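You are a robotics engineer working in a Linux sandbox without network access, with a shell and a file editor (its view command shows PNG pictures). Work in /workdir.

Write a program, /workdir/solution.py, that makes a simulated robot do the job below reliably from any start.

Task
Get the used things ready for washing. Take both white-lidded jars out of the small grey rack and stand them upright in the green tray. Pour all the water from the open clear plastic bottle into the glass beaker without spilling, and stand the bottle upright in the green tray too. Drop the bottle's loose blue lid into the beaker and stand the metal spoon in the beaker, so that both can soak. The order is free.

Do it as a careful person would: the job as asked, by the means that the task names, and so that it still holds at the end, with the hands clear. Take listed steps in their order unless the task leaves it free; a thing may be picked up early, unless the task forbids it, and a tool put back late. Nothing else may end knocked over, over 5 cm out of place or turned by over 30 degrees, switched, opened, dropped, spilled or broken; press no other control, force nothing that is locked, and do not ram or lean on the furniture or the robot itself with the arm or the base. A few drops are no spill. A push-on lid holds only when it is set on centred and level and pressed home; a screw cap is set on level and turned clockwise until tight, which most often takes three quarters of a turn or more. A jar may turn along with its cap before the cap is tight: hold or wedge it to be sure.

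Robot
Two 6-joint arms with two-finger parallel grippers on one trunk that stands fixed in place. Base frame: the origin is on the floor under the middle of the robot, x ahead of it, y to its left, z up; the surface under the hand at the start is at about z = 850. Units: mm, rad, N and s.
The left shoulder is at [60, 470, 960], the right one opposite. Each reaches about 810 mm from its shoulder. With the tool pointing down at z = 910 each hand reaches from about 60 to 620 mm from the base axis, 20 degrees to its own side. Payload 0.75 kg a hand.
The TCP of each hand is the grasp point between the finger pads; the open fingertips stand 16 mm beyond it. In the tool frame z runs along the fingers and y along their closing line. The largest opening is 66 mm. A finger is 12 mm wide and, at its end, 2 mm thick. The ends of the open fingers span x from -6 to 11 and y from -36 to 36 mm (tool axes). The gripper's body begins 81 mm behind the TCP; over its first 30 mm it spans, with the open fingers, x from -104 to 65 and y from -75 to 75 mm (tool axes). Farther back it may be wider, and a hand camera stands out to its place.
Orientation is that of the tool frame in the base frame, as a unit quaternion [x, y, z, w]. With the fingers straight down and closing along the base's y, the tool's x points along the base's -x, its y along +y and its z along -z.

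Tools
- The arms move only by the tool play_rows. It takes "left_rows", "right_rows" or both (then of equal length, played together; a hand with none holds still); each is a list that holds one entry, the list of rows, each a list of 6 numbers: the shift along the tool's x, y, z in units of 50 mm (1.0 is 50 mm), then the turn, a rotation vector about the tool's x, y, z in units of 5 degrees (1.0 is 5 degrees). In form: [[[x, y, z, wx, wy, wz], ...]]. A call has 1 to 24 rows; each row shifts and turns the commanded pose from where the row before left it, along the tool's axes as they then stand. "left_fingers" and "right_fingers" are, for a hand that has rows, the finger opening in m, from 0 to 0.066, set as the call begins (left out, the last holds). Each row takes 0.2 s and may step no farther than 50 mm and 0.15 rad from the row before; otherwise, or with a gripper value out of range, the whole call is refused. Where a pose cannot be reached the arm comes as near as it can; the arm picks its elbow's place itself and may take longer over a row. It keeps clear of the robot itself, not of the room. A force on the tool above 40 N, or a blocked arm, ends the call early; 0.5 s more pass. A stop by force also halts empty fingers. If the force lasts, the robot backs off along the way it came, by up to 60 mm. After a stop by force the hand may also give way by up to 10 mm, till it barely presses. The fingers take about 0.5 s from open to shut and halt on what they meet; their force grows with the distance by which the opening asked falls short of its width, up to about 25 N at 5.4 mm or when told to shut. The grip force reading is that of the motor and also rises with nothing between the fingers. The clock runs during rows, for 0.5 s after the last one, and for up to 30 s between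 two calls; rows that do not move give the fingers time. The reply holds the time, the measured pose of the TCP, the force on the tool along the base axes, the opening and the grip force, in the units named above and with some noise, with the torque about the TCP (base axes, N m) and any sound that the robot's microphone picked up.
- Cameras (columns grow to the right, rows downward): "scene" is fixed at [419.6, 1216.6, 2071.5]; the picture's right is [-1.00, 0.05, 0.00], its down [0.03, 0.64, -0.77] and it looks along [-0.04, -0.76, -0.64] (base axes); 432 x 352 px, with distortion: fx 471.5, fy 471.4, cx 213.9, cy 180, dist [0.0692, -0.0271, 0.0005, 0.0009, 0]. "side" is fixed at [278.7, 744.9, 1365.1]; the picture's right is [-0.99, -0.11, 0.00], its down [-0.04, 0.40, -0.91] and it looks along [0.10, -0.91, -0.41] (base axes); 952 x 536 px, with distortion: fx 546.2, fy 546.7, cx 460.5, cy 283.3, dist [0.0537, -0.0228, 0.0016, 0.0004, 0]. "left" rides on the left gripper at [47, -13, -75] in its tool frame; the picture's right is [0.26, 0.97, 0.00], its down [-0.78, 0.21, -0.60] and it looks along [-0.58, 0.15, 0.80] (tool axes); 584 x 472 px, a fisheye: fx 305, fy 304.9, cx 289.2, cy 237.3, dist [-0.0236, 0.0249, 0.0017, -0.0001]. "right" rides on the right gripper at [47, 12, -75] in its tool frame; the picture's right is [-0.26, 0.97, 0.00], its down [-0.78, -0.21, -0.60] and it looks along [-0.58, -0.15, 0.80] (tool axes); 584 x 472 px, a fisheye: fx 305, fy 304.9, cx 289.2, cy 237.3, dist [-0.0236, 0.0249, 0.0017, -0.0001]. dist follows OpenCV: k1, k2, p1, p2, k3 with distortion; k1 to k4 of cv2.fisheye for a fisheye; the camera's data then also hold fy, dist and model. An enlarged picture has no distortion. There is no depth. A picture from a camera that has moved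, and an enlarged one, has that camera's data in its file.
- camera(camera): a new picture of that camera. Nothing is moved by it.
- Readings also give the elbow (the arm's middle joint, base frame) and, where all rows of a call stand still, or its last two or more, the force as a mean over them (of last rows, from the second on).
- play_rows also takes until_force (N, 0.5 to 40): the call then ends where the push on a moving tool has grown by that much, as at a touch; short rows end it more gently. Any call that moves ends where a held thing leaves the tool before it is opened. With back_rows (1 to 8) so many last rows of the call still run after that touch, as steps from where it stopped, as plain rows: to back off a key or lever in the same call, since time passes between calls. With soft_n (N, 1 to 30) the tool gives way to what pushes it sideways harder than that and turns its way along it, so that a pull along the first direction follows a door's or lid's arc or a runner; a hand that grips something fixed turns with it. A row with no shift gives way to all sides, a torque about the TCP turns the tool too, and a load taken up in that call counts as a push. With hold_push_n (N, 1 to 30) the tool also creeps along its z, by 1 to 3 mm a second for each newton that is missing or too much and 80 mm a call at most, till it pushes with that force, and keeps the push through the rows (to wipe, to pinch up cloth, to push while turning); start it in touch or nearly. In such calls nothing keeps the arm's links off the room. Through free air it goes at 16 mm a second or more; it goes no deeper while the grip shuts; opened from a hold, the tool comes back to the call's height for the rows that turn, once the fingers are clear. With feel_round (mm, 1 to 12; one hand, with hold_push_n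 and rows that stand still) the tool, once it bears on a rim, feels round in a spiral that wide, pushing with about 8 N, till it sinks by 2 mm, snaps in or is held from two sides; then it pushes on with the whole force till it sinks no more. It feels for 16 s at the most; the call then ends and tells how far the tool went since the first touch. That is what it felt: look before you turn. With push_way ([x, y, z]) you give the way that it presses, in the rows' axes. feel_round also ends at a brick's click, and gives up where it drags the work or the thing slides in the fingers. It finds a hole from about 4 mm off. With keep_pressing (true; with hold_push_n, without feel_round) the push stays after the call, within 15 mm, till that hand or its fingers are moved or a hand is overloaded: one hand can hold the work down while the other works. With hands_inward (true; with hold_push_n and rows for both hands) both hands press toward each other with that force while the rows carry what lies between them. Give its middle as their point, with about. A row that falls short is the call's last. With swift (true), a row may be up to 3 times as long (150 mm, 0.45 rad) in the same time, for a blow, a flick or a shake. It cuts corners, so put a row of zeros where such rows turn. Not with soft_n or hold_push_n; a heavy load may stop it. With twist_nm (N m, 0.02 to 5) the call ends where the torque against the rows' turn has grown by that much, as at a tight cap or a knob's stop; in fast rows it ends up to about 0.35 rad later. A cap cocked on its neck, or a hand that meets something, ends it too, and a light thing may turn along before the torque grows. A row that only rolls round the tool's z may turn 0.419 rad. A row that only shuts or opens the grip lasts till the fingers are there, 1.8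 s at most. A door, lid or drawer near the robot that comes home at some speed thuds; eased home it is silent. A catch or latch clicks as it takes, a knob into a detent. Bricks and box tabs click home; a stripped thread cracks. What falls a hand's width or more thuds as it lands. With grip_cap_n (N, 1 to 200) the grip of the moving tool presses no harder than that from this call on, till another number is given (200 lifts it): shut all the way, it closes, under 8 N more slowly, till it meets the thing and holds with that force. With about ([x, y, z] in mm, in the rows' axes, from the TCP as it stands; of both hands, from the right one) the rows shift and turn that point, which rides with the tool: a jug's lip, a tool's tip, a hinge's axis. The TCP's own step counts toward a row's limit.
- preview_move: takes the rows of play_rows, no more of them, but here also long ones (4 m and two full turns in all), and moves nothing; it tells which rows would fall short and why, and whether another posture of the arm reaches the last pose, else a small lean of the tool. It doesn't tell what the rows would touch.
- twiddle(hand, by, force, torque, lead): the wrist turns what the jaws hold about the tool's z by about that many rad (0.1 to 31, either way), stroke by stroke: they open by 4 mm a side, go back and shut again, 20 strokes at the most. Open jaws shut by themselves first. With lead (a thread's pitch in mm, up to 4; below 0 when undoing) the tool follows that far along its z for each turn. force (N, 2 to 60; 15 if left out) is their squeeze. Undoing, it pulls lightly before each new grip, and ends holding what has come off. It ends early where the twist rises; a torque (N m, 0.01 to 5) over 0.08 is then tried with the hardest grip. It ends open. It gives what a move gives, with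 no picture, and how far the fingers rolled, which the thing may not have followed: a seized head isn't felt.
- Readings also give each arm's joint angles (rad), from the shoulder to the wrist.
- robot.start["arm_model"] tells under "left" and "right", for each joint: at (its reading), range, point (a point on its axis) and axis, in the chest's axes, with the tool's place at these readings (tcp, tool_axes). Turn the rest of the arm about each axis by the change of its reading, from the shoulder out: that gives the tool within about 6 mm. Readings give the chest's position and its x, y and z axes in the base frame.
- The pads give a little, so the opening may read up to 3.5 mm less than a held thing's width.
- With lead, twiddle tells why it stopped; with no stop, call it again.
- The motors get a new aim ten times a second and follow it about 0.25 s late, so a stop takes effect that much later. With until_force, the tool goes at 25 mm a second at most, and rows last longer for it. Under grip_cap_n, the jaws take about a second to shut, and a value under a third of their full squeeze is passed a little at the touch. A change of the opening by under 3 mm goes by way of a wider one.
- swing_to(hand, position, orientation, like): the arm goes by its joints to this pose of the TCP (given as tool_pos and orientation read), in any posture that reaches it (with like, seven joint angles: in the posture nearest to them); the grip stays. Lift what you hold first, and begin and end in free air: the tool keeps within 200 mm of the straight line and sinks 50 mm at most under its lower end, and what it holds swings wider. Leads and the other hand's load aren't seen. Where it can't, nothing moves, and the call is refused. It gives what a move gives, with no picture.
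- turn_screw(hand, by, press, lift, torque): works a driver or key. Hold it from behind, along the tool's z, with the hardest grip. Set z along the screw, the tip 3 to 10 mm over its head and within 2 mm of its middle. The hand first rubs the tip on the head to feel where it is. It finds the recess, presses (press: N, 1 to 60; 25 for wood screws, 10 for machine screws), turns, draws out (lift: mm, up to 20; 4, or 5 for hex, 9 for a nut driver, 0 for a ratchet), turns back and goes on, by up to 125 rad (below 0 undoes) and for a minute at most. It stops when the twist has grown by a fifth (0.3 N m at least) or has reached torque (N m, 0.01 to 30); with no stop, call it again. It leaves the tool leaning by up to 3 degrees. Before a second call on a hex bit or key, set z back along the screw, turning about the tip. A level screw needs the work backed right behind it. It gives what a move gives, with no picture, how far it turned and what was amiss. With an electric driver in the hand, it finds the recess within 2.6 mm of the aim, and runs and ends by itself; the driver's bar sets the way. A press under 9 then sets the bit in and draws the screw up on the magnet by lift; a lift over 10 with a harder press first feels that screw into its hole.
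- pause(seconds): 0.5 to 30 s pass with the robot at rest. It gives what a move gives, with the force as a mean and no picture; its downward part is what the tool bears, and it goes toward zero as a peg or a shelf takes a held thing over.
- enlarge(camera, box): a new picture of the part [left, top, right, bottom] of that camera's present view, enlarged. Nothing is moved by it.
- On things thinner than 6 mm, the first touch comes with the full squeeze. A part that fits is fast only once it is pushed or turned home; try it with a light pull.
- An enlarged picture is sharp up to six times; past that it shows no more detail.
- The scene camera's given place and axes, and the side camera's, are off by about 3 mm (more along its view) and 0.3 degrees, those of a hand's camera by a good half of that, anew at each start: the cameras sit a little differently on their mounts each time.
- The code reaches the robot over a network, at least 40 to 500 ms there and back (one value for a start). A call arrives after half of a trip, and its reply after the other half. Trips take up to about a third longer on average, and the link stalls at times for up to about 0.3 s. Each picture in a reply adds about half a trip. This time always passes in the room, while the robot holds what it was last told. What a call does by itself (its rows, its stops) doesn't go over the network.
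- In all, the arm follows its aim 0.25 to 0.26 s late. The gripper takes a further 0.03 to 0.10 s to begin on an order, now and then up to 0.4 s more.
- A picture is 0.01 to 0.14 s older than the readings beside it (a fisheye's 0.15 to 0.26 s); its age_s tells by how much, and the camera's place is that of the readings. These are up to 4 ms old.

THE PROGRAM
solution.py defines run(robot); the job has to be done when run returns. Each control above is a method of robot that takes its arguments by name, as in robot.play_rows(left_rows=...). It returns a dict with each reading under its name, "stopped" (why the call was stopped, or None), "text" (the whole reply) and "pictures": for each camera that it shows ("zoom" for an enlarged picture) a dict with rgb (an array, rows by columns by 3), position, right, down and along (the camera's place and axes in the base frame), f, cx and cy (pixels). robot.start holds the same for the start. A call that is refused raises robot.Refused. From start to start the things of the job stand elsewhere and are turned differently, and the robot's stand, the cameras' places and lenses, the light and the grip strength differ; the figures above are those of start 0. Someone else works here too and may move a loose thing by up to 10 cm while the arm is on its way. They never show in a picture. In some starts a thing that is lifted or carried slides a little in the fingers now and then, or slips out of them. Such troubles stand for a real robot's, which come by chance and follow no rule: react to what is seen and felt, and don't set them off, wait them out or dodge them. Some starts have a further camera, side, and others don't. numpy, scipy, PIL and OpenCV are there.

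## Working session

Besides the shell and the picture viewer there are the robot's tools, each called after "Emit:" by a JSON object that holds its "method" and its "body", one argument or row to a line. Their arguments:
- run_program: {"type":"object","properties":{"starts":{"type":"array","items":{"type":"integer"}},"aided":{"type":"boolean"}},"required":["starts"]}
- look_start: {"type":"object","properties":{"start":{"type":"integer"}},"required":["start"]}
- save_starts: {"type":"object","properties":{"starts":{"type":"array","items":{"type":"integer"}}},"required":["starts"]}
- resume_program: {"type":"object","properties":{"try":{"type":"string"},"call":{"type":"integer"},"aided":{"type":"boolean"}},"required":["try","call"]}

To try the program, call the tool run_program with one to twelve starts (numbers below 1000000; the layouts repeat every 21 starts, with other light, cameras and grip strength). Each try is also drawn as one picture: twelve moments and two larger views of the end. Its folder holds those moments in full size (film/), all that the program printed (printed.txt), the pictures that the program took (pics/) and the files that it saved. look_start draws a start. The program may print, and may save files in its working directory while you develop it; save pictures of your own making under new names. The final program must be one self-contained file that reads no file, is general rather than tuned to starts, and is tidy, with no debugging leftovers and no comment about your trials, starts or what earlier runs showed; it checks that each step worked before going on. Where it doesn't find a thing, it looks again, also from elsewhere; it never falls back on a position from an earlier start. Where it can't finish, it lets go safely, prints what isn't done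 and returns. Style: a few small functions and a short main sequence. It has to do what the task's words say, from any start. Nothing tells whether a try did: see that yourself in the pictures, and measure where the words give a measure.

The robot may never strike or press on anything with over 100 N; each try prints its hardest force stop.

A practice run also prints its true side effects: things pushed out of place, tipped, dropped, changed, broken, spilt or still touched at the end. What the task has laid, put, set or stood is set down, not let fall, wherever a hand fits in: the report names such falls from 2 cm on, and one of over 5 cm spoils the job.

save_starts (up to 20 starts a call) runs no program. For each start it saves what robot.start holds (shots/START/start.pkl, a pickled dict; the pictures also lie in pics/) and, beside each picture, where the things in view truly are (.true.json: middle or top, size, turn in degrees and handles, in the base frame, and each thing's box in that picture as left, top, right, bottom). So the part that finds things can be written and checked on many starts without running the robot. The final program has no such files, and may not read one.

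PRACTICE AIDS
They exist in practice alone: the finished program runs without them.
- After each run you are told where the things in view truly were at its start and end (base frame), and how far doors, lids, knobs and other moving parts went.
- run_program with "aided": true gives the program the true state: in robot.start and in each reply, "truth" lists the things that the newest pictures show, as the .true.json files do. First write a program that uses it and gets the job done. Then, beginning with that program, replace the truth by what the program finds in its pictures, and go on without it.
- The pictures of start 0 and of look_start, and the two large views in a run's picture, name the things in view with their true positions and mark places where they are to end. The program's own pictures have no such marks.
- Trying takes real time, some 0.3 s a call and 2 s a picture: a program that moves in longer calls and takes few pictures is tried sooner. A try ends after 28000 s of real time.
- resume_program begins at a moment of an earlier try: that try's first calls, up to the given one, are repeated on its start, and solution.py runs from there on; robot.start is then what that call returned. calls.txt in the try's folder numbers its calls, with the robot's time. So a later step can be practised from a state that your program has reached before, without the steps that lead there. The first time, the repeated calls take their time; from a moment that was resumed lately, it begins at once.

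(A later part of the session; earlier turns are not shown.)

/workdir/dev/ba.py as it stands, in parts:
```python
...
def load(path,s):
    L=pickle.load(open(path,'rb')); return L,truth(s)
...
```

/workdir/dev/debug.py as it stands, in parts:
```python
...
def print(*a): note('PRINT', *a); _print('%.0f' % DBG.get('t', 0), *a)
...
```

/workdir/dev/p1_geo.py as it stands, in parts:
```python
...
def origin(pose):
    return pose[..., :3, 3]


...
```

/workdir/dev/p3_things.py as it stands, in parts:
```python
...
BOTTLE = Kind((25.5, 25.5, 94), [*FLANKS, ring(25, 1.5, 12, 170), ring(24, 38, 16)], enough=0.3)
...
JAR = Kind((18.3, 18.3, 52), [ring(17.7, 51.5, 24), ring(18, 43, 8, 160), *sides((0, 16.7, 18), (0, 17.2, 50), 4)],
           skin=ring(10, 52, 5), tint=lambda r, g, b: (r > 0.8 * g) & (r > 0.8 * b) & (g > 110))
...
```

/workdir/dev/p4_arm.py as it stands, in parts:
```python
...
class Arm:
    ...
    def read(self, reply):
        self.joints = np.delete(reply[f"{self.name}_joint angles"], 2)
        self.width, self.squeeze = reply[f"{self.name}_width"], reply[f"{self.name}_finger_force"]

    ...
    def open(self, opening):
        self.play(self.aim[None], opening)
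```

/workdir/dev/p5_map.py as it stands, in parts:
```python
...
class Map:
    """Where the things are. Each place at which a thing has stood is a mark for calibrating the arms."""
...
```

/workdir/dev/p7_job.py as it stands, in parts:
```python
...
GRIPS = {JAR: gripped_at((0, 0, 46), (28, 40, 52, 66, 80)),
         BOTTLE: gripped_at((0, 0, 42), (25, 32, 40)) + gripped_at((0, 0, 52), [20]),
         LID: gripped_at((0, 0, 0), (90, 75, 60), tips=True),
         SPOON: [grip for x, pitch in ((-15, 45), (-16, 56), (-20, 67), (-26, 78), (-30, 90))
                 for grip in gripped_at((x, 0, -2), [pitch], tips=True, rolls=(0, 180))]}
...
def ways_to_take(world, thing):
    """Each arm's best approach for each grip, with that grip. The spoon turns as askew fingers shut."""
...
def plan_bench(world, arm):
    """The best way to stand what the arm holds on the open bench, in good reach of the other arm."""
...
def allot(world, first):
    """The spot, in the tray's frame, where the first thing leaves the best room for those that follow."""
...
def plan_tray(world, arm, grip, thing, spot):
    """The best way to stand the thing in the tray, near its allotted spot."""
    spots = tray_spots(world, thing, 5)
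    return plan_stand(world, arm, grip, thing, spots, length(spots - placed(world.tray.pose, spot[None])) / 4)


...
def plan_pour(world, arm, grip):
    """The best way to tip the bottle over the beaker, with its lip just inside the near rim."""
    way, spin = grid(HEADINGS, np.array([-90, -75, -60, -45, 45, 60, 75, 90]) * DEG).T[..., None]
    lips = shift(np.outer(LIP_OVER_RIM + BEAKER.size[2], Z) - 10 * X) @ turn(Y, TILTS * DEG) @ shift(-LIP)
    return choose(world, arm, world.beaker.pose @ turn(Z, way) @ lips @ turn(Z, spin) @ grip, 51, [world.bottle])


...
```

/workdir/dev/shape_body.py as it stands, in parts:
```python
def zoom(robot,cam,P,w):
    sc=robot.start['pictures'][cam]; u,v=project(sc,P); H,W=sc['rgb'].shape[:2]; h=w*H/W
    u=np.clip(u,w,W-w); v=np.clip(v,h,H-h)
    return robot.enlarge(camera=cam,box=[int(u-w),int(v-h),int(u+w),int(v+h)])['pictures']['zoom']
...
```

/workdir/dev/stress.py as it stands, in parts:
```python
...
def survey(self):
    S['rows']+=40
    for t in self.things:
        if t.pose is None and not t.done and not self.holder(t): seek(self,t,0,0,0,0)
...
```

Emit:
{"method": "run_program", "body": {
  "starts": [61,62,64,65,66,67,75,76,80,82,69,70],
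  "aided": false
}}

```text
start 61: the program ran to its end; ended at 404 s after 194 calls; force stops 0; side effects: none; picture: runs/015_start61/film.png
truly, at the start (base frame, mm): rinse water bottle middle [573.0, -222.0, 897.0], turned -76.0 degrees; lab beaker middle [388.0, -16.0, 897.0], turned 139.0 degrees; jar tray top [609.0, -51.0, 854.0], turned 127.0 degrees; slurry jar middle [401.0, 230.0, 878.0], turned -90.0 degrees; sample jar middle [401.0, 150.0, 878.0], turned -50.0 degrees; water bottle lid middle [320.0, 90.0, 855.0], turned -90.0 degrees; powder spoon middle [331.0, -155.0, 857.0], turned 121.0 degrees; emergency stop button middle [580.0, -490.0, 1093.0], slid to 0.0 (shut 0.0, open 8.0); jar lid middle [401.0, 150.0, 901.0], turned -50.0 degrees; cell power switch middle [598.0, -490.0, 1016.0], turned to 90.0 degrees (shut 0.0, open 90.0); cell light switch middle [597.0, -435.0, 1016.0], turned to 90.0 degrees (shut 0.0, open 90.0); jar lid middle [401.0, 230.0, 901.0], turned -90.0 degrees; next button middle [602.0, -380.0, 1018.0], slid to -0.0 (shut 0.0, open 4.0); mixer hood middle [500.0, -695.0, 977.0], turned to -0.0 degrees (shut 0.0, open 80.0); back button middle [602.0, -325.0, 1018.0], slid to -0.0 (shut 0.0, open 4.0); mixer start button middle [384.0, -703.0, 890.0], slid to -0.0 (shut 0.0, open 4.0)
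truly, at the end (base frame, mm): rinse water bottle middle [629.0, -114.0, 901.0], turned -53.0 degrees; lab beaker middle [388.0, -16.0, 897.0], turned 139.0 degrees; jar tray top [609.0, -51.0, 854.0], turned 127.0 degrees; slurry jar middle [598.0, 18.0, 878.0], turned -53.0 degrees; sample jar middle [571.0, -38.0, 878.0], turned -73.0 degrees; water bottle lid middle [397.0, -19.0, 859.0], turned -62.0 degrees; powder spoon middle [395.0, 9.0, 930.0], turned -111.0 degrees; mixer time dial middle [379.0, -744.0, 888.0], turned to 0.0 degrees (shut 0.0, open 90.0); mixer start button middle [384.0, -703.0, 890.0], slid to -0.0 (shut 0.0, open 4.0); lab balance side door middle [490.0, 879.0, 1042.0], slid to 0.0 (shut 0.0, open 108.0)
truly, parts that move: emergency stop button slides from 0 (shut) to 8 (open) mm: 0 at the start, 0 to 0 on the way, 0 at the end; cell power switch turns from 0 (shut) to 90 (open) degrees: 90 at the start, 90 to 90 on the way, 90 at the end; cell light switch turns from 0 (shut) to 90 (open) degrees: 90 at the start, 90 to 90 on the way, 90 at the end; next button slides from 0 (shut) to 4 (open) mm: -0 at the start, -0 to -0 on the way, -0 at the end; mixer hood turns from 0 (shut) to 80 (open) degrees: -0 at the start, -0 to -0 on the way, -0 at the end; back button slides from 0 (shut) to 4 (open) mm: -0 at the start, -0 to -0 on the way, -0 at the end; mixer start button slides from 0 (shut) to 4 (open) mm: -0 at the start, -0 to -0 on the way, -0 at the end; lab balance tare button slides from 0 (shut) to 2 (open) mm: -0 at the start, -0 to -0 on the way, -0 at the end

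start 62: the program ran to its end; ended at 364 s after 176 calls; force stops 0; side effects: none; picture: runs/015_start62/film.png
truly, at the start (base frame, mm): rinse water bottle middle [578.0, -272.0, 897.0], turned 105.0 degrees; lab beaker middle [345.0, -91.0, 897.0], turned -21.0 degrees; jar tray top [565.0, -40.0, 854.0], turned -84.0 degrees; slurry jar middle [401.0, 180.0, 878.0], turned -90.0 degrees; sample jar middle [401.0, 100.0, 878.0], turned -50.0 degrees; water bottle lid middle [320.0, 40.0, 855.0], turned -90.0 degrees; powder spoon middle [435.0, -227.0, 857.0], turned -96.0 degrees; ethanol pump middle [595.0, 450.0, 1046.0], slid to -0.0 (shut 0.0, open 20.0); jar lid middle [401.0, 100.0, 901.0], turned -50.0 degrees; ethanol dispenser middle [571.0, 450.0, 936.0], turned -90.0 degrees; jar lid middle [401.0, 180.0, 901.0], turned -90.0 degrees; lab balance side door middle [490.0, 829.0, 1042.0], slid to 0.0 (shut 0.0, open 108.0); grit pot middle [600.0, 575.0, 880.0], turned -90.0 degrees
truly, at the end (base frame, mm): rinse water bottle middle [589.0, -66.0, 901.0], turned 155.0 degrees; lab beaker middle [345.0, -91.0, 897.0], turned -21.0 degrees; jar tray top [565.0, -40.0, 854.0], turned -84.0 degrees; slurry jar middle [586.0, 26.0, 878.0], turned -19.0 degrees; sample jar middle [532.0, -12.0, 878.0], turned -87.0 degrees; water bottle lid middle [358.0, -96.0, 859.0], turned -64.0 degrees; powder spoon middle [333.0, -77.0, 927.0], turned -47.0 degrees; mixer time dial middle [379.0, -794.0, 888.0], turned to 0.0 degrees (shut 0.0, open 90.0); mixer start button middle [384.0, -753.0, 890.0], slid to -0.0 (shut 0.0, open 4.0); lab balance side door middle [490.0, 829.0, 1042.0], slid to 0.0 (shut 0.0, open 108.0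)
truly, parts that move: ethanol pump slides from 0 (shut) to 20 (open) mm: -0 at the start, -0 to -0 on the way, -0 at the end; lab balance side door slides from 0 (shut) to 108 (open) mm: 0 at the start, 0 to 0 on the way, 0 at the end; lab balance tare button slides from 0 (shut) to 2 (open) mm: -0 at the start, -0 to -0 on the way, -0 at the end; mixer start button slides from 0 (shut) to 4 (open) mm: -0 at the start, -0 to -0 on the way, -0 at the end; mixer time dial turns from 0 (shut) to 90 (open) degrees: 0 at the start, 0 to 0 on the way, 0 at the end; mixer hood turns from 0 (shut) to 80 (open) degrees: -0 at the start, -0 to -0 on the way, -0 at the end; back button slides from 0 (shut) to 4 (open) mm: -0 at the start, -0 to -0 on the way, -0 at the end; next button slides from 0 (shut) to 4 (open) mm: -0 at the start, -0 to -0 on the way, -0 at the end

start 64: the program ran to its end; ended at 378 s after 187 calls; force stops 0; side effects: none; picture: runs/015_start64/film.png
truly, at the start (base frame, mm): rinse water bottle middle [538.0, -228.0, 897.0], turned -179.0 degrees; lab beaker middle [407.0, 11.0, 897.0], turned 14.0 degrees; jar tray top [563.0, -72.0, 854.0], turned -79.0 degrees; slurry jar middle [451.0, 230.0, 878.0], turned -90.0 degrees; sample jar middle [451.0, 150.0, 878.0], turned -50.0 degrees; water bottle lid middle [370.0, 90.0, 855.0], turned -90.0 degrees; powder spoon middle [384.0, -237.0, 857.0], turned 124.0 degrees; ethanol pump middle [645.0, 500.0, 1046.0], slid to -0.0 (shut 0.0, open 20.0); jar lid middle [451.0, 230.0, 901.0], turned -90.0 degrees; ethanol dispenser middle [621.0, 500.0, 936.0], turned -90.0 degrees; jar lid middle [451.0, 150.0, 901.0], turned -50.0 degrees
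truly, at the end (base frame, mm): rinse water bottle middle [544.0, -105.0, 901.0], turned 109.0 degrees; lab beaker middle [407.0, 11.0, 897.0], turned 14.0 degrees; jar tray top [563.0, -72.0, 854.0], turned -79.0 degrees; slurry jar middle [586.0, -33.0, 878.0], turned -54.0 degrees; sample jar middle [520.0, -12.0, 878.0], turned -134.0 degrees; water bottle lid middle [421.0, 13.0, 888.0], turned -121.0 degrees; powder spoon middle [415.0, 17.0, 914.0], turned -141.0 degrees; mixer time dial middle [429.0, -744.0, 888.0], turned to 0.0 degrees (shut 0.0, open 90.0)
truly, parts that move: ethanol pump slides from 0 (shut) to 20 (open) mm: -0 at the start, -0 to -0 on the way, -0 at the end; lab balance tare button slides from 0 (shut) to 2 (open) mm: -0 at the start, -0 to -0 on the way, -0 at the end; mixer start button slides from 0 (shut) to 4 (open) mm: -0 at the start, -0 to -0 on the way, -0 at the end; mixer time dial turns from 0 (shut) to 90 (open) degrees: 0 at the start, 0 to 0 on the way, 0 at the end; mixer hood turns from 0 (shut) to 80 (open) degrees: -0 at the start, -0 to -0 on the way, -0 at the end; emergency stop button slides from 0 (shut) to 8 (open) mm: 0 at the start, 0 to 0 on the way, 0 at the end; mixer cup turns from 0 (shut) to 360 (open) degrees: -0 at the start, -0 to -0 on the way, -0 at the end; cell power switch turns from 0 (shut) to 90 (open) degrees: 90 at the start, 90 to 90 on the way, 90 at the end

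start 65: the program ran to its end; ended at 398 s after 205 calls; force stops 0; side effects: none; picture: runs/015_start65/film.png
truly, at the start (base frame, mm): rinse water bottle middle [536.0, -131.0, 897.0], turned 82.0 degrees; lab beaker middle [456.0, 89.0, 897.0], turned -51.0 degrees; jar tray top [630.0, 159.0, 854.0], turned -96.0 degrees; slurry jar middle [401.0, 280.0, 878.0], turned -90.0 degrees; sample jar middle [401.0, 200.0, 878.0], turned -50.0 degrees; water bottle lid middle [320.0, 140.0, 855.0], turned -90.0 degrees; powder spoon middle [347.0, -215.0, 857.0], turned 75.0 degrees; emergency stop button middle [580.0, -440.0, 1093.0], slid to 0.0 (shut 0.0, open 8.0); jar lid middle [401.0, 200.0, 901.0], turned -50.0 degrees; jar lid middle [401.0, 280.0, 901.0], turned -90.0 degrees; mixer hood middle [500.0, -645.0, 977.0], turned to -0.0 degrees (shut 0.0, open 80.0); cell power switch middle [598.0, -440.0, 1016.0], turned to 90.0 degrees (shut 0.0, open 90.0); mixer start button middle [384.0, -653.0, 890.0], slid to -0.0 (shut 0.0, open 4.0); cell light switch middle [597.0, -385.0, 1016.0], turned to 90.0 degrees (shut 0.0, open 90.0); mixer cup middle [500.0, -645.0, 940.0], turned to -0.0 degrees (shut 0.0, open 360.0); mixer time dial middle [379.0, -694.0, 888.0], turned to 0.0 degrees (shut 0.0, open 90.0)
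truly, at the end (base frame, mm): rinse water bottle middle [647.0, 125.0, 901.0], turned -64.0 degrees; lab beaker middle [456.0, 89.0, 897.0], turned -52.0 degrees; jar tray top [630.0, 159.0, 854.0], turned -96.0 degrees; slurry jar middle [604.0, 192.0, 878.0], turned -66.0 degrees; sample jar middle [669.0, 216.0, 878.0], turned -110.0 degrees; water bottle lid middle [462.0, 78.0, 859.0], turned -130.0 degrees; powder spoon middle [475.0, 106.0, 931.0], turned -132.0 degrees; mixer time dial middle [379.0, -694.0, 888.0], turned to 0.0 degrees (shut 0.0, open 90.0); mixer start button middle [384.0, -653.0, 890.0], slid to -0.0 (shut 0.0, open 4.0); lab balance side door middle [490.0, 929.0, 1042.0], slid to 0.0 (shut 0.0, open 108.0)
truly, parts that move: emergency stop button slides from 0 (shut) to 8 (open) mm: 0 at the start, 0 to 0 on the way, 0 at the end; mixer hood turns from 0 (shut) to 80 (open) degrees: -0 at the start, -0 to -0 on the way, -0 at the end; cell power switch turns from 0 (shut) to 90 (open) degrees: 90 at the start, 90 to 90 on the way, 90 at the end; mixer start button slides from 0 (shut) to 4 (open) mm: -0 at the start, -0 to -0 on the way, -0 at the end; cell light switch turns from 0 (shut) to 90 (open) degrees: 90 at the start, 90 to 90 on the way, 90 at the end; mixer cup turns from 0 (shut) to 360 (open) degrees: -0 at the start, -0 to -0 on the way, -0 at the end; mixer time dial turns from 0 (shut) to 90 (open) degrees: 0 at the start, 0 to 0 on the way, 0 at the end; next button slides from 0 (shut) to 4 (open) mm: -0 at the start, -0 to -0 on the way, -0 at the end

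start 66: the program ran to its end; ended at 372 s after 188 calls; force stops 0; side effects: none; picture: runs/015_start66/film.png
truly, at the start (base frame, mm): rinse water bottle middle [570.0, -86.0, 897.0], turned -106.0 degrees; lab beaker middle [377.0, -59.0, 897.0], turned -11.0 degrees; jar tray top [590.0, 134.0, 854.0], turned 96.0 degrees; slurry jar middle [401.0, 230.0, 878.0], turned -90.0 degrees; sample jar middle [401.0, 150.0, 878.0], turned -50.0 degrees; water bottle lid middle [320.0, 90.0, 855.0], turned -90.0 degrees; powder spoon middle [342.0, -347.0, 857.0], turned -172.0 degrees; emergency stop button middle [580.0, -490.0, 1093.0], slid to 0.0 (shut 0.0, open 8.0); jar lid middle [401.0, 150.0, 901.0], turned -50.0 degrees; cell power switch middle [598.0, -490.0, 1016.0], turned to 90.0 degrees (shut 0.0, open 90.0); cell light switch middle [597.0, -435.0, 1016.0], turned to 90.0 degrees (shut 0.0, open 90.0); jar lid middle [401.0, 230.0, 901.0], turned -90.0 degrees; next button middle [602.0, -380.0, 1018.0], slid to -0.0 (shut 0.0, open 4.0); mixer hood middle [500.0, -695.0, 977.0], turned to -0.0 degrees (shut 0.0, open 80.0); back button middle [602.0, -325.0, 1018.0], slid to -0.0 (shut 0.0, open 4.0); mixer start button middle [384.0, -703.0, 890.0], slid to -0.0 (shut 0.0, open 4.0)
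truly, at the end (base frame, mm): rinse water bottle middle [578.0, 77.0, 901.0], turned -95.0 degrees; lab beaker middle [377.0, -59.0, 897.0], turned -11.0 degrees; jar tray top [590.0, 134.0, 854.0], turned 96.0 degrees; slurry jar middle [555.0, 162.0, 878.0], turned -78.0 degrees; sample jar middle [621.0, 172.0, 878.0], turned -97.0 degrees; water bottle lid middle [385.0, -69.0, 860.0], turned -95.0 degrees; powder spoon middle [373.0, -49.0, 922.0], turned -60.0 degrees; mixer time dial middle [379.0, -744.0, 888.0], turned to 0.0 degrees (shut 0.0, open 90.0); mixer start button middle [384.0, -703.0, 890.0], slid to -0.0 (shut 0.0, open 4.0); lab balance side door middle [490.0, 879.0, 1042.0], slid to 0.0 (shut 0.0, open 108.0)
truly, parts that move: emergency stop button slides from 0 (shut) to 8 (open) mm: 0 at the start, 0 to 0 on the way, 0 at the end; cell power switch turns from 0 (shut) to 90 (open) degrees: 90 at the start, 90 to 90 on the way, 90 at the end; cell light switch turns from 0 (shut) to 90 (open) degrees: 90 at the start, 90 to 90 on the way, 90 at the end; next button slides from 0 (shut) to 4 (open) mm: -0 at the start, -0 to -0 on the way, -0 at the end; mixer hood turns from 0 (shut) to 80 (open) degrees: -0 at the start, -0 to -0 on the way, -0 at the end; back button slides from 0 (shut) to 4 (open) mm: -0 at the start, -0 to -0 on the way, -0 at the end; mixer start button slides from 0 (shut) to 4 (open) mm: -0 at the start, -0 to -0 on the way, -0 at the end; lab balance tare button slides from 0 (shut) to 2 (open) mm: -0 at the start, -0 to -0 on the way, -0 at the end

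start 67: the program ran to its end; ended at 391 s after 185 calls; force stops 0; side effects: none; picture: runs/015_start67/film.png
truly, at the start (base frame, mm): rinse water bottle middle [525.0, -202.0, 897.0], turned -112.0 degrees; lab beaker middle [310.0, -52.0, 897.0], turned 94.0 degrees; jar tray top [596.0, 31.0, 854.0], turned -104.0 degrees; slurry jar middle [401.0, 180.0, 878.0], turned -90.0 degrees; sample jar middle [401.0, 100.0, 878.0], turned -50.0 degrees; water bottle lid middle [320.0, 40.0, 855.0], turned -90.0 degrees; powder spoon middle [301.0, -184.0, 857.0], turned -62.0 degrees; ethanol pump middle [595.0, 450.0, 1046.0], slid to -0.0 (shut 0.0, open 20.0); jar lid middle [401.0, 100.0, 901.0], turned -50.0 degrees; ethanol dispenser middle [571.0, 450.0, 936.0], turned -90.0 degrees; jar lid middle [401.0, 180.0, 901.0], turned -90.0 degrees; lab balance side door middle [490.0, 829.0, 1042.0], slid to 0.0 (shut 0.0, open 108.0); grit pot middle [600.0, 575.0, 880.0], turned -90.0 degrees
truly, at the end (base frame, mm): rinse water bottle middle [580.0, -23.0, 901.0], turned -15.0 degrees; lab beaker middle [310.0, -52.0, 897.0], turned 94.0 degrees; jar tray top [596.0, 31.0, 854.0], turned -104.0 degrees; slurry jar middle [576.0, 68.0, 878.0], turned -114.0 degrees; sample jar middle [635.0, 55.0, 878.0], turned -86.0 degrees; water bottle lid middle [321.0, -63.0, 885.0], turned -156.0 degrees; powder spoon middle [317.0, -54.0, 914.0], turned 154.0 degrees; mixer time dial middle [379.0, -794.0, 888.0], turned to 0.0 degrees (shut 0.0, open 90.0); mixer start button middle [384.0, -753.0, 890.0], slid to -0.0 (shut 0.0, open 4.0); lab balance side door middle [490.0, 829.0, 1042.0], slid to 0.0 (shut 0.0, open 108.0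)
truly, parts that move: ethanol pump slides from 0 (shut) to 20 (open) mm: -0 at the start, -0 to -0 on the way, -0 at the end; lab balance side door slides from 0 (shut) to 108 (open) mm: 0 at the start, 0 to 0 on the way, 0 at the end; lab balance tare button slides from 0 (shut) to 2 (open) mm: -0 at the start, -0 to -0 on the way, -0 at the end; mixer start button slides from 0 (shut) to 4 (open) mm: -0 at the start, -0 to -0 on the way, -0 at the end; mixer time dial turns from 0 (shut) to 90 (open) degrees: 0 at the start, 0 to 0 on the way, 0 at the end; back button slides from 0 (shut) to 4 (open) mm: -0 at the start, -0 to -0 on the way, -0 at the end; next button slides from 0 (shut) to 4 (open) mm: -0 at the start, -0 to -0 on the way, -0 at the end; cell light switch turns from 0 (shut) to 90 (open) degrees: 90 at the start, 90 to 90 on the way, 90 at the end

start 75: the program did not end by itself; ended at 17 s after 13 calls; force stops 0; side effects: none; picture: runs/015_start75/film.png
truly, at the start (base frame, mm): rinse water bottle middle [586.0, -283.0, 897.0], turned 5.0 degrees; lab beaker middle [459.0, -90.0, 897.0], turned -93.0 degrees; jar tray top [589.0, 115.0, 854.0], turned -61.0 degrees; slurry jar middle [401.0, 180.0, 878.0], turned -90.0 degrees; sample jar middle [401.0, 100.0, 878.0], turned -50.0 degrees; water bottle lid middle [320.0, 40.0, 855.0], turned -90.0 degrees; powder spoon middle [329.0, -413.0, 857.0], turned -36.0 degrees; ethanol pump middle [595.0, 450.0, 1046.0], slid to -0.0 (shut 0.0, open 20.0); ethanol dispenser middle [571.0, 450.0, 936.0], turned -90.0 degrees; jar lid middle [401.0, 100.0, 901.0], turned -50.0 degrees; jar lid middle [401.0, 180.0, 901.0], turned -90.0 degrees; lab balance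 side door middle [490.0, 829.0, 1042.0], slid to 0.0 (shut 0.0, open 108.0); grit pot middle [600.0, 575.0, 880.0], turned -90.0 degrees
truly, at the end (base frame, mm): rinse water bottle middle [586.0, -283.0, 897.0], turned 5.0 degrees; lab beaker middle [459.0, -90.0, 897.0], turned -93.0 degrees; jar tray top [589.0, 115.0, 854.0], turned -61.0 degrees; slurry jar middle [401.0, 180.0, 878.0], turned -90.0 degrees; sample jar middle [401.0, 100.0, 878.0], turned -50.0 degrees; water bottle lid middle [320.0, 40.0, 855.0], turned -90.0 degrees; powder spoon middle [329.0, -413.0, 857.0], turned -36.0 degrees; lab balance tare button middle [372.0, 870.0, 911.0], slid to -0.0 (shut 0.0, open 2.0); mixer time dial middle [379.0, -794.0, 888.0], turned to 0.0 degrees (shut 0.0, open 90.0); mixer start button middle [384.0, -753.0, 890.0], slid to -0.0 (shut 0.0, open 4.0); lab balance side door middle [490.0, 829.0, 1042.0], slid to 0.0 (shut 0.0, open 108.0)
truly, parts that move: ethanol pump slides from 0 (shut) to 20 (open) mm: -0 at the start, -0 to -0 on the way, -0 at the end; lab balance side door slides from 0 (shut) to 108 (open) mm: 0 at the start, 0 to 0 on the way, 0 at the end; lab balance tare button slides from 0 (shut) to 2 (open) mm: -0 at the start, -0 to -0 on the way, -0 at the end; mixer start button slides from 0 (shut) to 4 (open) mm: -0 at the start, -0 to -0 on the way, -0 at the end; mixer time dial turns from 0 (shut) to 90 (open) degrees: 0 at the start, 0 to 0 on the way, 0 at the end; mixer hood turns from 0 (shut) to 80 (open) degrees: -0 at the start, -0 to -0 on the way, -0 at the end; mixer cup turns from 0 (shut) to 360 (open) degrees: -0 at the start, -0 to -0 on the way, -0 at the end

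start 76: the program ran to its end; ended at 417 s after 187 calls; force stops 0; side effects: none; picture: runs/015_start76/film.png
truly, at the start (base frame, mm): rinse water bottle middle [507.0, -163.0, 897.0], turned 24.0 degrees; lab beaker middle [428.0, -21.0, 897.0], turned 41.0 degrees; jar tray top [607.0, -8.0, 854.0], turned 87.0 degrees; slurry jar middle [401.0, 230.0, 878.0], turned -90.0 degrees; sample jar middle [401.0, 150.0, 878.0], turned -50.0 degrees; water bottle lid middle [320.0, 90.0, 855.0], turned -90.0 degrees; powder spoon middle [308.0, -261.0, 857.0], turned 87.0 degrees; emergency stop button middle [580.0, -490.0, 1093.0], slid to 0.0 (shut 0.0, open 8.0); ethanol pump middle [595.0, 500.0, 1046.0], slid to -0.0 (shut 0.0, open 20.0); cell power switch middle [598.0, -490.0, 1016.0], turned to 90.0 degrees (shut 0.0, open 90.0); cell light switch middle [597.0, -435.0, 1016.0], turned to 90.0 degrees (shut 0.0, open 90.0); next button middle [602.0, -380.0, 1018.0], slid to -0.0 (shut 0.0, open 4.0); mixer hood middle [500.0, -695.0, 977.0], turned to -0.0 degrees (shut 0.0, open 80.0); back button middle [602.0, -325.0, 1018.0], slid to -0.0 (shut 0.0, open 4.0); jar lid middle [401.0, 230.0, 901.0], turned -90.0 degrees; mixer start button middle [384.0, -703.0, 890.0], slid to -0.0 (shut 0.0, open 4.0)
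truly, at the end (base frame, mm): rinse water bottle middle [607.0, -65.0, 901.0], turned 0.0 degrees; lab beaker middle [428.0, -21.0, 897.0], turned 41.0 degrees; jar tray top [607.0, -8.0, 854.0], turned 87.0 degrees; slurry jar middle [577.0, -9.0, 878.0], turned -54.0 degrees; sample jar middle [611.0, 57.0, 878.0], turned -13.0 degrees; water bottle lid middle [441.0, -18.0, 889.0], turned -142.0 degrees; powder spoon middle [437.0, -19.0, 914.0], turned -163.0 degrees; mixer time dial middle [379.0, -744.0, 888.0], turned to 0.0 degrees (shut 0.0, open 90.0); mixer start button middle [384.0, -703.0, 890.0], slid to -0.0 (shut 0.0, open 4.0); lab balance side door middle [490.0, 879.0, 1042.0], slid to 0.0 (shut 0.0, open 108.0)
truly, parts that move: emergency stop button slides from 0 (shut) to 8 (open) mm: 0 at the start, 0 to 0 on the way, 0 at the end; ethanol pump slides from 0 (shut) to 20 (open) mm: -0 at the start, -0 to -0 on the way, -0 at the end; cell power switch turns from 0 (shut) to 90 (open) degrees: 90 at the start, 90 to 90 on the way, 90 at the end; cell light switch turns from 0 (shut) to 90 (open) degrees: 90 at the start, 90 to 90 on the way, 90 at the end; next button slides from 0 (shut) to 4 (open) mm: -0 at the start, -0 to -0 on the way, -0 at the end; mixer hood turns from 0 (shut) to 80 (open) degrees: -0 at the start, -0 to -0 on the way, -0 at the end; back button slides from 0 (shut) to 4 (open) mm: -0 at the start, -0 to -0 on the way, -0 at the end; mixer start button slides from 0 (shut) to 4 (open) mm: -0 at the start, -0 to -0 on the way, -0 at the end

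start 80: the program ran to its end; ended at 375 s after 189 calls; force stops 0; side effects: none; picture: runs/015_start80/film.png
truly, at the start (base frame, mm): rinse water bottle middle [571.0, -199.0, 897.0], turned -150.0 degrees; lab beaker middle [356.0, -137.0, 897.0], turned 34.0 degrees; jar tray top [639.0, -49.0, 854.0], turned 177.0 degrees; slurry jar middle [451.0, 180.0, 878.0], turned -90.0 degrees; sample jar middle [451.0, 100.0, 878.0], turned -50.0 degrees; water bottle lid middle [370.0, 40.0, 855.0], turned -90.0 degrees; powder spoon middle [433.0, -332.0, 857.0], turned 138.0 degrees; ethanol pump middle [645.0, 450.0, 1046.0], slid to -0.0 (shut 0.0, open 20.0); jar lid middle [451.0, 100.0, 901.0], turned -50.0 degrees; jar lid middle [451.0, 180.0, 901.0], turned -90.0 degrees; ethanol dispenser middle [621.0, 450.0, 936.0], turned -90.0 degrees
truly, at the end (base frame, mm): rinse water bottle middle [667.0, -73.0, 901.0], turned -163.0 degrees; lab beaker middle [356.0, -137.0, 897.0], turned 34.0 degrees; jar tray top [635.0, -47.0, 854.0], turned 177.0 degrees; slurry jar middle [606.0, -15.0, 878.0], turned 163.0 degrees; sample jar middle [571.0, -77.0, 878.0], turned -62.0 degrees; water bottle lid middle [365.0, -144.0, 868.0], turned -88.0 degrees; powder spoon middle [361.0, -143.0, 914.0], turned 130.0 degrees
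truly, parts that move: ethanol pump slides from 0 (shut) to 20 (open) mm: -0 at the start, -0 to -0 on the way, -0 at the end; lab balance tare button slides from 0 (shut) to 2 (open) mm: -0 at the start, -0 to -0 on the way, -0 at the end; mixer start button slides from 0 (shut) to 4 (open) mm: -0 at the start, -0 to -0 on the way, -0 at the end; mixer time dial turns from 0 (shut) to 90 (open) degrees: 0 at the start, 0 to 0 on the way, 0 at the end; next button slides from 0 (shut) to 4 (open) mm: -0 at the start, -0 to -0 on the way, -0 at the end; cell light switch turns from 0 (shut) to 90 (open) degrees: 90 at the start, 90 to 90 on the way, 90 at the end; back button slides from 0 (shut) to 4 (open) mm: -0 at the start, -0 to -0 on the way, -0 at the end; emergency stop button slides from 0 (shut) to 8 (open) mm: 0 at the start, 0 to 0 on the way, 0 at the end

start 82: the program ran to its end; ended at 497 s after 226 calls; force stops 0; side effects: none; picture: runs/015_start82/film.png
truly, at the start (base frame, mm): rinse water bottle middle [573.0, -222.0, 897.0], turned -76.0 degrees; lab beaker middle [388.0, -16.0, 897.0], turned 139.0 degrees; jar tray top [609.0, -51.0, 854.0], turned 127.0 degrees; slurry jar middle [401.0, 230.0, 878.0], turned -90.0 degrees; sample jar middle [401.0, 150.0, 878.0], turned -50.0 degrees; water bottle lid middle [320.0, 90.0, 855.0], turned -90.0 degrees; powder spoon middle [331.0, -155.0, 857.0], turned 121.0 degrees; ethanol pump middle [595.0, 500.0, 1046.0], slid to -0.0 (shut 0.0, open 20.0); jar lid middle [401.0, 230.0, 901.0], turned -90.0 degrees; ethanol dispenser middle [571.0, 500.0, 936.0], turned -90.0 degrees; jar lid middle [401.0, 150.0, 901.0], turned -50.0 degrees; back button middle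 [602.0, -325.0, 1018.0], slid to -0.0 (shut 0.0, open 4.0); ball pot middle [600.0, 395.0, 880.0], turned -90.0 degrees
truly, at the end (base frame, mm): rinse water bottle middle [607.0, -90.0, 901.0], turned 0.0 degrees; lab beaker middle [388.0, -16.0, 897.0], turned 139.0 degrees; jar tray top [609.0, -50.0, 854.0], turned 127.0 degrees; slurry jar middle [616.0, -3.0, 878.0], turned -54.0 degrees; sample jar middle [545.0, -18.0, 878.0], turned -14.0 degrees; water bottle lid middle [396.0, -17.0, 859.0], turned -48.0 degrees; powder spoon middle [394.0, 9.0, 930.0], turned -104.0 degrees; mixer time dial middle [379.0, -744.0, 888.0], turned to 0.0 degrees (shut 0.0, open 90.0); mixer start button middle [384.0, -703.0, 890.0], slid to -0.0 (shut 0.0, open 4.0); lab balance side door middle [490.0, 879.0, 1042.0], slid to 0.0 (shut 0.0, open 108.0)
truly, parts that move: ethanol pump slides from 0 (shut) to 20 (open) mm: -0 at the start, -0 to -0 on the way, -0 at the end; back button slides from 0 (shut) to 4 (open) mm: -0 at the start, -0 to -0 on the way, -0 at the end; lab balance tare button slides from 0 (shut) to 2 (open) mm: -0 at the start, -0 to -0 on the way, -0 at the end; lab balance side door slides from 0 (shut) to 108 (open) mm: 0 at the start, 0 to 0 on the way, 0 at the end; mixer start button slides from 0 (shut) to 4 (open) mm: -0 at the start, -0 to -0 on the way, -0 at the end; mixer time dial turns from 0 (shut) to 90 (open) degrees: 0 at the start, 0 to 0 on the way, 0 at the end; mixer hood turns from 0 (shut) to 80 (open) degrees: -0 at the start, -0 to -0 on the way, -0 at the end; mixer cup turns from 0 (shut) to 360 (open) degrees: -0 at the start, -0 to -0 on the way, -0 at the end
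Trouble: the spoon slipped out of the fingers
Trouble: the spoon slipped out of the fingers

start 69: the program ran to its end; ended at 378 s after 187 calls; force stops 0; side effects: none; picture: runs/015_start69/film.png
truly, at the start (base frame, mm): rinse water bottle middle [614.0, -185.0, 897.0], turned 137.0 degrees; lab beaker middle [321.0, -55.0, 897.0], turned -180.0 degrees; jar tray top [599.0, 15.0, 854.0], turned -103.0 degrees; slurry jar middle [401.0, 230.0, 878.0], turned -90.0 degrees; sample jar middle [401.0, 150.0, 878.0], turned -50.0 degrees; water bottle lid middle [320.0, 90.0, 855.0], turned -90.0 degrees; powder spoon middle [338.0, -234.0, 857.0], turned 43.0 degrees; ethanol pump middle [595.0, 500.0, 1046.0], slid to -0.0 (shut 0.0, open 20.0); jar lid middle [401.0, 230.0, 901.0], turned -90.0 degrees; ethanol dispenser middle [571.0, 500.0, 936.0], turned -90.0 degrees; jar lid middle [401.0, 150.0, 901.0], turned -50.0 degrees; back button middle [602.0, -325.0, 1018.0], slid to -0.0 (shut 0.0, open 4.0); ball pot middle [600.0, 395.0, 880.0], turned -90.0 degrees
truly, at the end (base frame, mm): rinse water bottle middle [585.0, -49.0, 901.0], turned -145.0 degrees; lab beaker middle [321.0, -55.0, 897.0], turned -180.0 degrees; jar tray top [599.0, 16.0, 854.0], turned -103.0 degrees; slurry jar middle [581.0, 54.0, 878.0], turned -162.0 degrees; sample jar middle [646.0, 72.0, 878.0], turned -134.0 degrees; water bottle lid middle [306.0, -53.0, 888.0], turned -103.0 degrees; powder spoon middle [312.0, -53.0, 914.0], turned -10.0 degrees; mixer time dial middle [379.0, -744.0, 888.0], turned to 0.0 degrees (shut 0.0, open 90.0); mixer start button middle [384.0, -703.0, 890.0], slid to -0.0 (shut 0.0, open 4.0);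 lab balance side door middle [490.0, 879.0, 1042.0], slid to 0.0 (shut 0.0, open 108.0)
truly, parts that move: ethanol pump slides from 0 (shut) to 20 (open) mm: -0 at the start, -0 to -0 on the way, -0 at the end; back button slides from 0 (shut) to 4 (open) mm: -0 at the start, -0 to -0 on the way, -0 at the end; lab balance tare button slides from 0 (shut) to 2 (open) mm: -0 at the start, -0 to -0 on the way, -0 at the end; lab balance side door slides from 0 (shut) to 108 (open) mm: 0 at the start, 0 to 0 on the way, 0 at the end; mixer start button slides from 0 (shut) to 4 (open) mm: -0 at the start, -0 to -0 on the way, -0 at the end; mixer time dial turns from 0 (shut) to 90 (open) degrees: 0 at the start, 0 to 0 on the way, 0 at the end; mixer hood turns from 0 (shut) to 80 (open) degrees: -0 at the start, -0 to -0 on the way, -0 at the end; mixer cup turns from 0 (shut) to 360 (open) degrees: -0 at the start, -0 to -0 on the way, -0 at the end

start 70: the program did not end by itself; ended at 19 s after 13 calls; force stops 0; side effects: none; picture: runs/015_start70/film.png
truly, at the start (base frame, mm): rinse water bottle middle [478.0, -314.0, 897.0], turned 67.0 degrees; lab beaker middle [367.0, -110.0, 897.0], turned 47.0 degrees; jar tray top [578.0, -70.0, 854.0], turned -3.0 degrees; slurry jar middle [401.0, 180.0, 878.0], turned -90.0 degrees; sample jar middle [401.0, 100.0, 878.0], turned -50.0 degrees; water bottle lid middle [320.0, 40.0, 855.0], turned -90.0 degrees; powder spoon middle [405.0, -346.0, 857.0], turned 84.0 degrees; ethanol pump middle [595.0, 450.0, 1046.0], slid to -0.0 (shut 0.0, open 20.0); back button middle [602.0, -375.0, 1018.0], slid to -0.0 (shut 0.0, open 4.0); ethanol dispenser middle [571.0, 450.0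, 936.0], turned -90.0 degrees; jar lid middle [401.0, 100.0, 901.0], turned -50.0 degrees; jar lid middle [401.0, 180.0, 901.0], turned -90.0 degrees; next button middle [602.0, -430.0, 1018.0], slid to -0.0 (shut 0.0, open 4.0); lab balance side door middle [490.0, 829.0, 1042.0], slid to 0.0 (shut 0.0, open 108.0); grit pot middle [600.0, 575.0, 880.0], turned -90.0 degrees; jar tray middle [578.0, -70.0, 864.0], turned -3.0 degrees
truly, at the end (base frame, mm): rinse water bottle middle [478.0, -314.0, 897.0], turned 67.0 degrees; lab beaker middle [367.0, -110.0, 897.0], turned 47.0 degrees; jar tray top [578.0, -70.0, 854.0], turned -3.0 degrees; slurry jar middle [401.0, 180.0, 878.0], turned -90.0 degrees; sample jar middle [401.0, 100.0, 878.0], turned -50.0 degrees; water bottle lid middle [320.0, 40.0, 855.0], turned -90.0 degrees; powder spoon middle [405.0, -346.0, 857.0], turned 84.0 degrees; lab balance tare button middle [371.0, 870.0, 911.0], slid to -0.0 (shut 0.0, open 2.0); mixer time dial middle [379.0, -794.0, 888.0], turned to 0.0 degrees (shut 0.0, open 90.0); mixer start button middle [384.0, -753.0, 890.0], slid to -0.0 (shut 0.0, open 4.0); lab balance side door middle [490.0, 829.0, 1042.0], slid to 0.0 (shut 0.0, open 108.0)
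truly, parts that move: ethanol pump slides from 0 (shut) to 20 (open) mm: -0 at the start, -0 to -0 on the way, -0 at the end; back button slides from 0 (shut) to 4 (open) mm: -0 at the start, -0 to -0 on the way, -0 at the end; next button slides from 0 (shut) to 4 (open) mm: -0 at the start, -0 to -0 on the way, -0 at the end; lab balance side door slides from 0 (shut) to 108 (open) mm: 0 at the start, 0 to 0 on the way, 0 at the end; lab balance tare button slides from 0 (shut) to 2 (open) mm: -0 at the start, -0 to -0 on the way, -0 at the end; mixer start button slides from 0 (shut) to 4 (open) mm: -0 at the start, -0 to -0 on the way, -0 at the end; mixer time dial turns from 0 (shut) to 90 (open) degrees: 0 at the start, 0 to 0 on the way, 0 at the end
```

```bash
cd /workdir/runs; for s in 75 70; do echo == $s; ls -la 015_start$s 015_start$s/pics | head -40; cat 015_start$s/printed.txt; cat 015_start$s/calls.txt; done; free -m; cat /workdir/dev/s2.out; ps aux | grep python | head
```

```text
== 75
015_start75:
total 976
drwxr-xr-x  4 agent agent   4096 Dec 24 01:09 .
drwxr-xr-x 82 agent agent   4096 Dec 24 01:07 ..
-rw-r--r--  1 agent agent    231 Jan  1  1970 calls.txt
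drwxr-xr-x  2 agent agent   4096 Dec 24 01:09 film
-rw-r--r--  1 agent agent 914619 Jan  1  1970 film.png
drwxr-xr-x  2 agent agent   4096 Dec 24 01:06 pics
-rw-r--r--  1 agent agent      0 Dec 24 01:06 printed.txt
-rw-r--r--  1 agent agent  58593 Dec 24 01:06 solution.py

015_start75/pics:
total 3124
drwxr-xr-x 2 agent agent   4096 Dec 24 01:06 .
drwxr-xr-x 4 agent agent   4096 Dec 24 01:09 ..
-rw-r--r-- 1 agent agent    268 Jan  1  1970 000_left.json
-rw-r--r-- 1 agent agent 326725 Jan  1  1970 000_left.png
-rw-r--r-- 1 agent agent    275 Jan  1  1970 000_right.json
-rw-r--r-- 1 agent agent 412187 Jan  1  1970 000_right.png
-rw-r--r-- 1 agent agent    273 Jan  1  1970 000_scene.json
-rw-r--r-- 1 agent agent 264445 Jan  1  1970 000_scene.png
-rw-r--r-- 1 agent agent    275 Jan  1  1970 000_side.json
-rw-r--r-- 1 agent agent 675295 Jan  1  1970 000_side.png
-rw-r--r-- 1 agent agent    196 Jan  1  1970 010_zoom.json
-rw-r--r-- 1 agent agent 240145 Jan  1  1970 010_zoom.png
-rw-r--r-- 1 agent agent    195 Jan  1  1970 011_zoom.json
-rw-r--r-- 1 agent agent 229013 Jan  1  1970 011_zoom.png
-rw-r--r-- 1 agent agent    197 Jan  1  1970 012_zoom.json
-rw-r--r-- 1 agent agent 229240 Jan  1  1970 012_zoom.png
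-rw-r--r-- 1 agent agent    196 Jan  1  1970 013_zoom.json
-rw-r--r-- 1 agent agent 262597 Jan  1  1970 013_zoom.png
-rw-r--r-- 1 agent agent    195 Jan  1  1970 014_zoom.json
-rw-r--r-- 1 agent agent 250838 Jan  1  1970 014_zoom.png
-rw-r--r-- 1 agent agent    197 Jan  1  1970 015_zoom.json
-rw-r--r-- 1 agent agent 243200 Jan  1  1970 015_zoom.png
1 0.8 s swing_to
2 1.7 s swing_to
3 6.1 s play_rows
4 6.9 s swing_to
5 12.3 s play_rows
6 15.2 s play_rows
7 16.0 s swing_to
8 16.1 s enlarge
9 16.2 s enlarge
10 16.4 s enlarge
11 16.5 s enlarge
12 16.7 s enlarge
13 16.8 s enlarge
== 70
015_start70:
total 940
drwxr-xr-x  4 agent agent   4096 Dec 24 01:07 .
drwxr-xr-x 82 agent agent   4096 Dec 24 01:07 ..
-rw-r--r--  1 agent agent    231 Jan  1  1970 calls.txt
drwxr-xr-x  2 agent agent   4096 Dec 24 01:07 film
-rw-r--r--  1 agent agent 877586 Jan  1  1970 film.png
drwxr-xr-x  2 agent agent   4096 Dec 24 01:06 pics
-rw-r--r--  1 agent agent      0 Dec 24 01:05 printed.txt
-rw-r--r--  1 agent agent  58593 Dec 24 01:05 solution.py

015_start70/pics:
total 2828
drwxr-xr-x 2 agent agent   4096 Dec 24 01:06 .
drwxr-xr-x 4 agent agent   4096 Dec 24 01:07 ..
-rw-r--r-- 1 agent agent    271 Jan  1  1970 000_left.json
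-rw-r--r-- 1 agent agent 352358 Jan  1  1970 000_left.png
-rw-r--r-- 1 agent agent    274 Jan  1  1970 000_right.json
-rw-r--r-- 1 agent agent 388720 Jan  1  1970 000_right.png
-rw-r--r-- 1 agent agent    273 Jan  1  1970 000_scene.json
-rw-r--r-- 1 agent agent 214136 Jan  1  1970 000_scene.png
-rw-r--r-- 1 agent agent    273 Jan  1  1970 000_side.json
-rw-r--r-- 1 agent agent 729047 Jan  1  1970 000_side.png
-rw-r--r-- 1 agent agent    195 Jan  1  1970 010_zoom.json
-rw-r--r-- 1 agent agent 186744 Jan  1  1970 010_zoom.png
-rw-r--r-- 1 agent agent    194 Jan  1  1970 011_zoom.json
-rw-r--r-- 1 agent agent 187170 Jan  1  1970 011_zoom.png
-rw-r--r-- 1 agent agent    196 Jan  1  1970 012_zoom.json
-rw-r--r-- 1 agent agent 179287 Jan  1  1970 012_zoom.png
-rw-r--r-- 1 agent agent    195 Jan  1  1970 013_zoom.json
-rw-r--r-- 1 agent agent 201232 Jan  1  1970 013_zoom.png
-rw-r--r-- 1 agent agent    194 Jan  1  1970 015_zoom.json
-rw-r--r-- 1 agent agent 199540 Jan  1  1970 015_zoom.png
-rw-r--r-- 1 agent agent    196 Jan  1  1970 016_zoom.json
-rw-r--r-- 1 agent agent 190189 Jan  1  1970 016_zoom.png
1 1.4 s swing_to
2 2.4 s swing_to
3 6.9 s play_rows
4 7.9 s swing_to
5 13.4 s play_rows
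6 16.1 s play_rows
7 17.1 s swing_to
8 17.3 s enlarge
9 17.9 s enlarge
10 18.2 s enlarge
11 18.6 s enlarge
12 18.9 s enlarge
13 19.2 s enlarge
               total        used        free      shared  buff/cache   available
Mem:            3984         297        3775          13          70        3686
Swap:              0           0           0
ok 126 fail 0
agent     7530  0.0  0.0   4320  2704 ?        S    01:51   0:00 grep python
```

```bash
cd /workdir/runs; head -30 015_start62/calls.txt | cut -c1-200; cat /sys/fs/cgroup/memory.max /sys/fs/cgroup/memory.peak /sys/fs/cgroup/memory.events 2>&1; dmesg 2>/dev/null | tail -20; df -h /workdir /tmp
```

```text
1 0.8 s swing_to
2 1.7 s swing_to
3 6.2 s play_rows
4 7.0 s swing_to
5 12.5 s play_rows
6 15.3 s play_rows
7 16.1 s swing_to
8 16.3 s enlarge
9 16.5 s enlarge
10 16.7 s enlarge
11 16.9 s enlarge
12 52.6 s play_rows
13 55.5 s play_rows
14 56.7 s pause
15 56.8 s camera
16 62.9 s play_rows
17 64.1 s pause
18 64.2 s camera
19 72.2 s play_rows
20 73.3 s pause
21 73.4 s camera
22 75.2 s play_rows
23 77.7 s play_rows
24 79.2 s play_rows
25 81.2 s play_rows
26 85.7 s play_rows
27 86.8 s pause
28 87.0 s camera
29 90.2 s play_rows
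30 91.4 s pause
cat: /sys/fs/cgroup/memory.max: No such file or directory
cat: /sys/fs/cgroup/memory.peak: No such file or directory
cat: /sys/fs/cgroup/memory.events: No such file or directory
Filesystem      Size  Used Avail Use% Mounted on
/dev/vda        252G  7.9G   74G  10% /
/dev/vda        252G  7.9G   74G  10% /
```

```bash
cd /workdir/dev; cat > mem.py <<'E'
# mem.py RUN: peak memory and time of the first survey, from a run's saved pictures
import sys,json,glob,resource,time,tracemalloc,pickle
from PIL import Image
exec(''.join(open(f).read() for f in sorted(glob.glob('/workdir/dev/p[0-9]_*.py'))))
rss=lambda: resource.getrusage(resource.RUSAGE_SELF).ru_maxrss//1024
print('after imports',rss())
run='/workdir/runs/'+sys.argv[1]; s=int(run.split('start')[1])
def pic(f):
    d=json.load(open(f[:-4]+'.json')); d['rgb']=np.array(Image.open(f).convert('RGB')); return d
class R:
    start=pickle.load(open('/workdir/shots/%d/start.pkl'%(s%21),'rb'))
    start['pictures']['scene']=pic(run+'/pics/000_scene.png')
    it=iter(sorted(glob.glob(run+'/pics/*zoom.png')))
    def enlarge(self,**k): return {'pictures':{'zoom':pic(next(self.it))}}
def trace(tag,*a):
    if tag=='  seek': print(a[0].name,round(a[1],3),origin(a[2]).round(1),'rss',rss(),'traced peak',tracemalloc.get_traced_memory()[1]>>20,'%.1fs'%(time.process_time()-t0)); tracemalloc.reset_peak()
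W=Map(R()); tracemalloc.start(); t0=time.process_time(); W.survey()
for th in W.things[3:]:
    tracemalloc.reset_peak(); ways_to_take(W,th); print('take',th.name,tracemalloc.get_traced_memory()[1]>>20)
tracemalloc.reset_peak(); allot(W,W.bottle); print('allot',tracemalloc.get_traced_memory()[1]>>20)
tracemalloc.reset_peak(); plan_tray(W,W.arms[0],GRIPS[JAR][0],W.jars[0],np.zeros(3)); print('tray',tracemalloc.get_traced_memory()[1]>>20)
tracemalloc.reset_peak(); plan_pour(W,W.arms[1],GRIPS[BOTTLE][0]); print('pour',tracemalloc.get_traced_memory()[1]>>20)
a=W.arms[0]; a.held,a.grip=W.jars[0],GRIPS[JAR][0]
tracemalloc.reset_peak(); plan_bench(W,a); print('bench',tracemalloc.get_traced_memory()[1]>>20,rss())
E
python3 mem.py 015_start75; python3 mem.py 015_start70 | head -10
```

```text
after imports 96
tray 0.765 [588.  119.1 852. ] rss 436 traced peak 301 6.4s
rack 0.55 [419.9 144.4 852. ] rss 436 traced peak 194 9.9s
beaker 0.707 [458.  -88.4 852. ] rss 436 traced peak 68 10.3s
lid 0.793 [319.4  41.9 852. ] rss 436 traced peak 55 10.6s
bottle 0.575 [ 586.2 -279.6  852. ] rss 436 traced peak 70 11.0s
first jar 0.672 [399.6 105.9 852. ] rss 436 traced peak 59 11.4s
second jar 0.673 [399.8 185.8 852. ] rss 436 traced peak 59 11.7s
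spoon 0.655 [ 328.1 -410.3  852. ] rss 884 traced peak 688 22.1s
take lid 4
take bottle 4
take first jar 4
take second jar 4
take spoon 1
allot 5
tray 7
pour 17
bench 7 884
after imports 97
tray 0.66 [577.8 -70.6 852. ] rss 441 traced peak 300 6.6s
rack 0.545 [422.  141.2 852. ] rss 441 traced peak 193 10.0s
beaker 0.719 [ 369.3 -111.4  852. ] rss 441 traced peak 65 10.4s
lid 0.78 [321.6  39.3 852. ] rss 441 traced peak 52 10.7s
bottle 0.6 [ 478.2 -315.1  852. ] rss 441 traced peak 68 11.2s
first jar 0.59 [402.5 103.8 852. ] rss 441 traced peak 56 11.6s
second jar 0.578 [402.8 183.7 852. ] rss 441 traced peak 56 12.0s
spoon 0.644 [ 404.7 -346.9  852. ] rss 885 traced peak 686 21.7s
take lid 4
```

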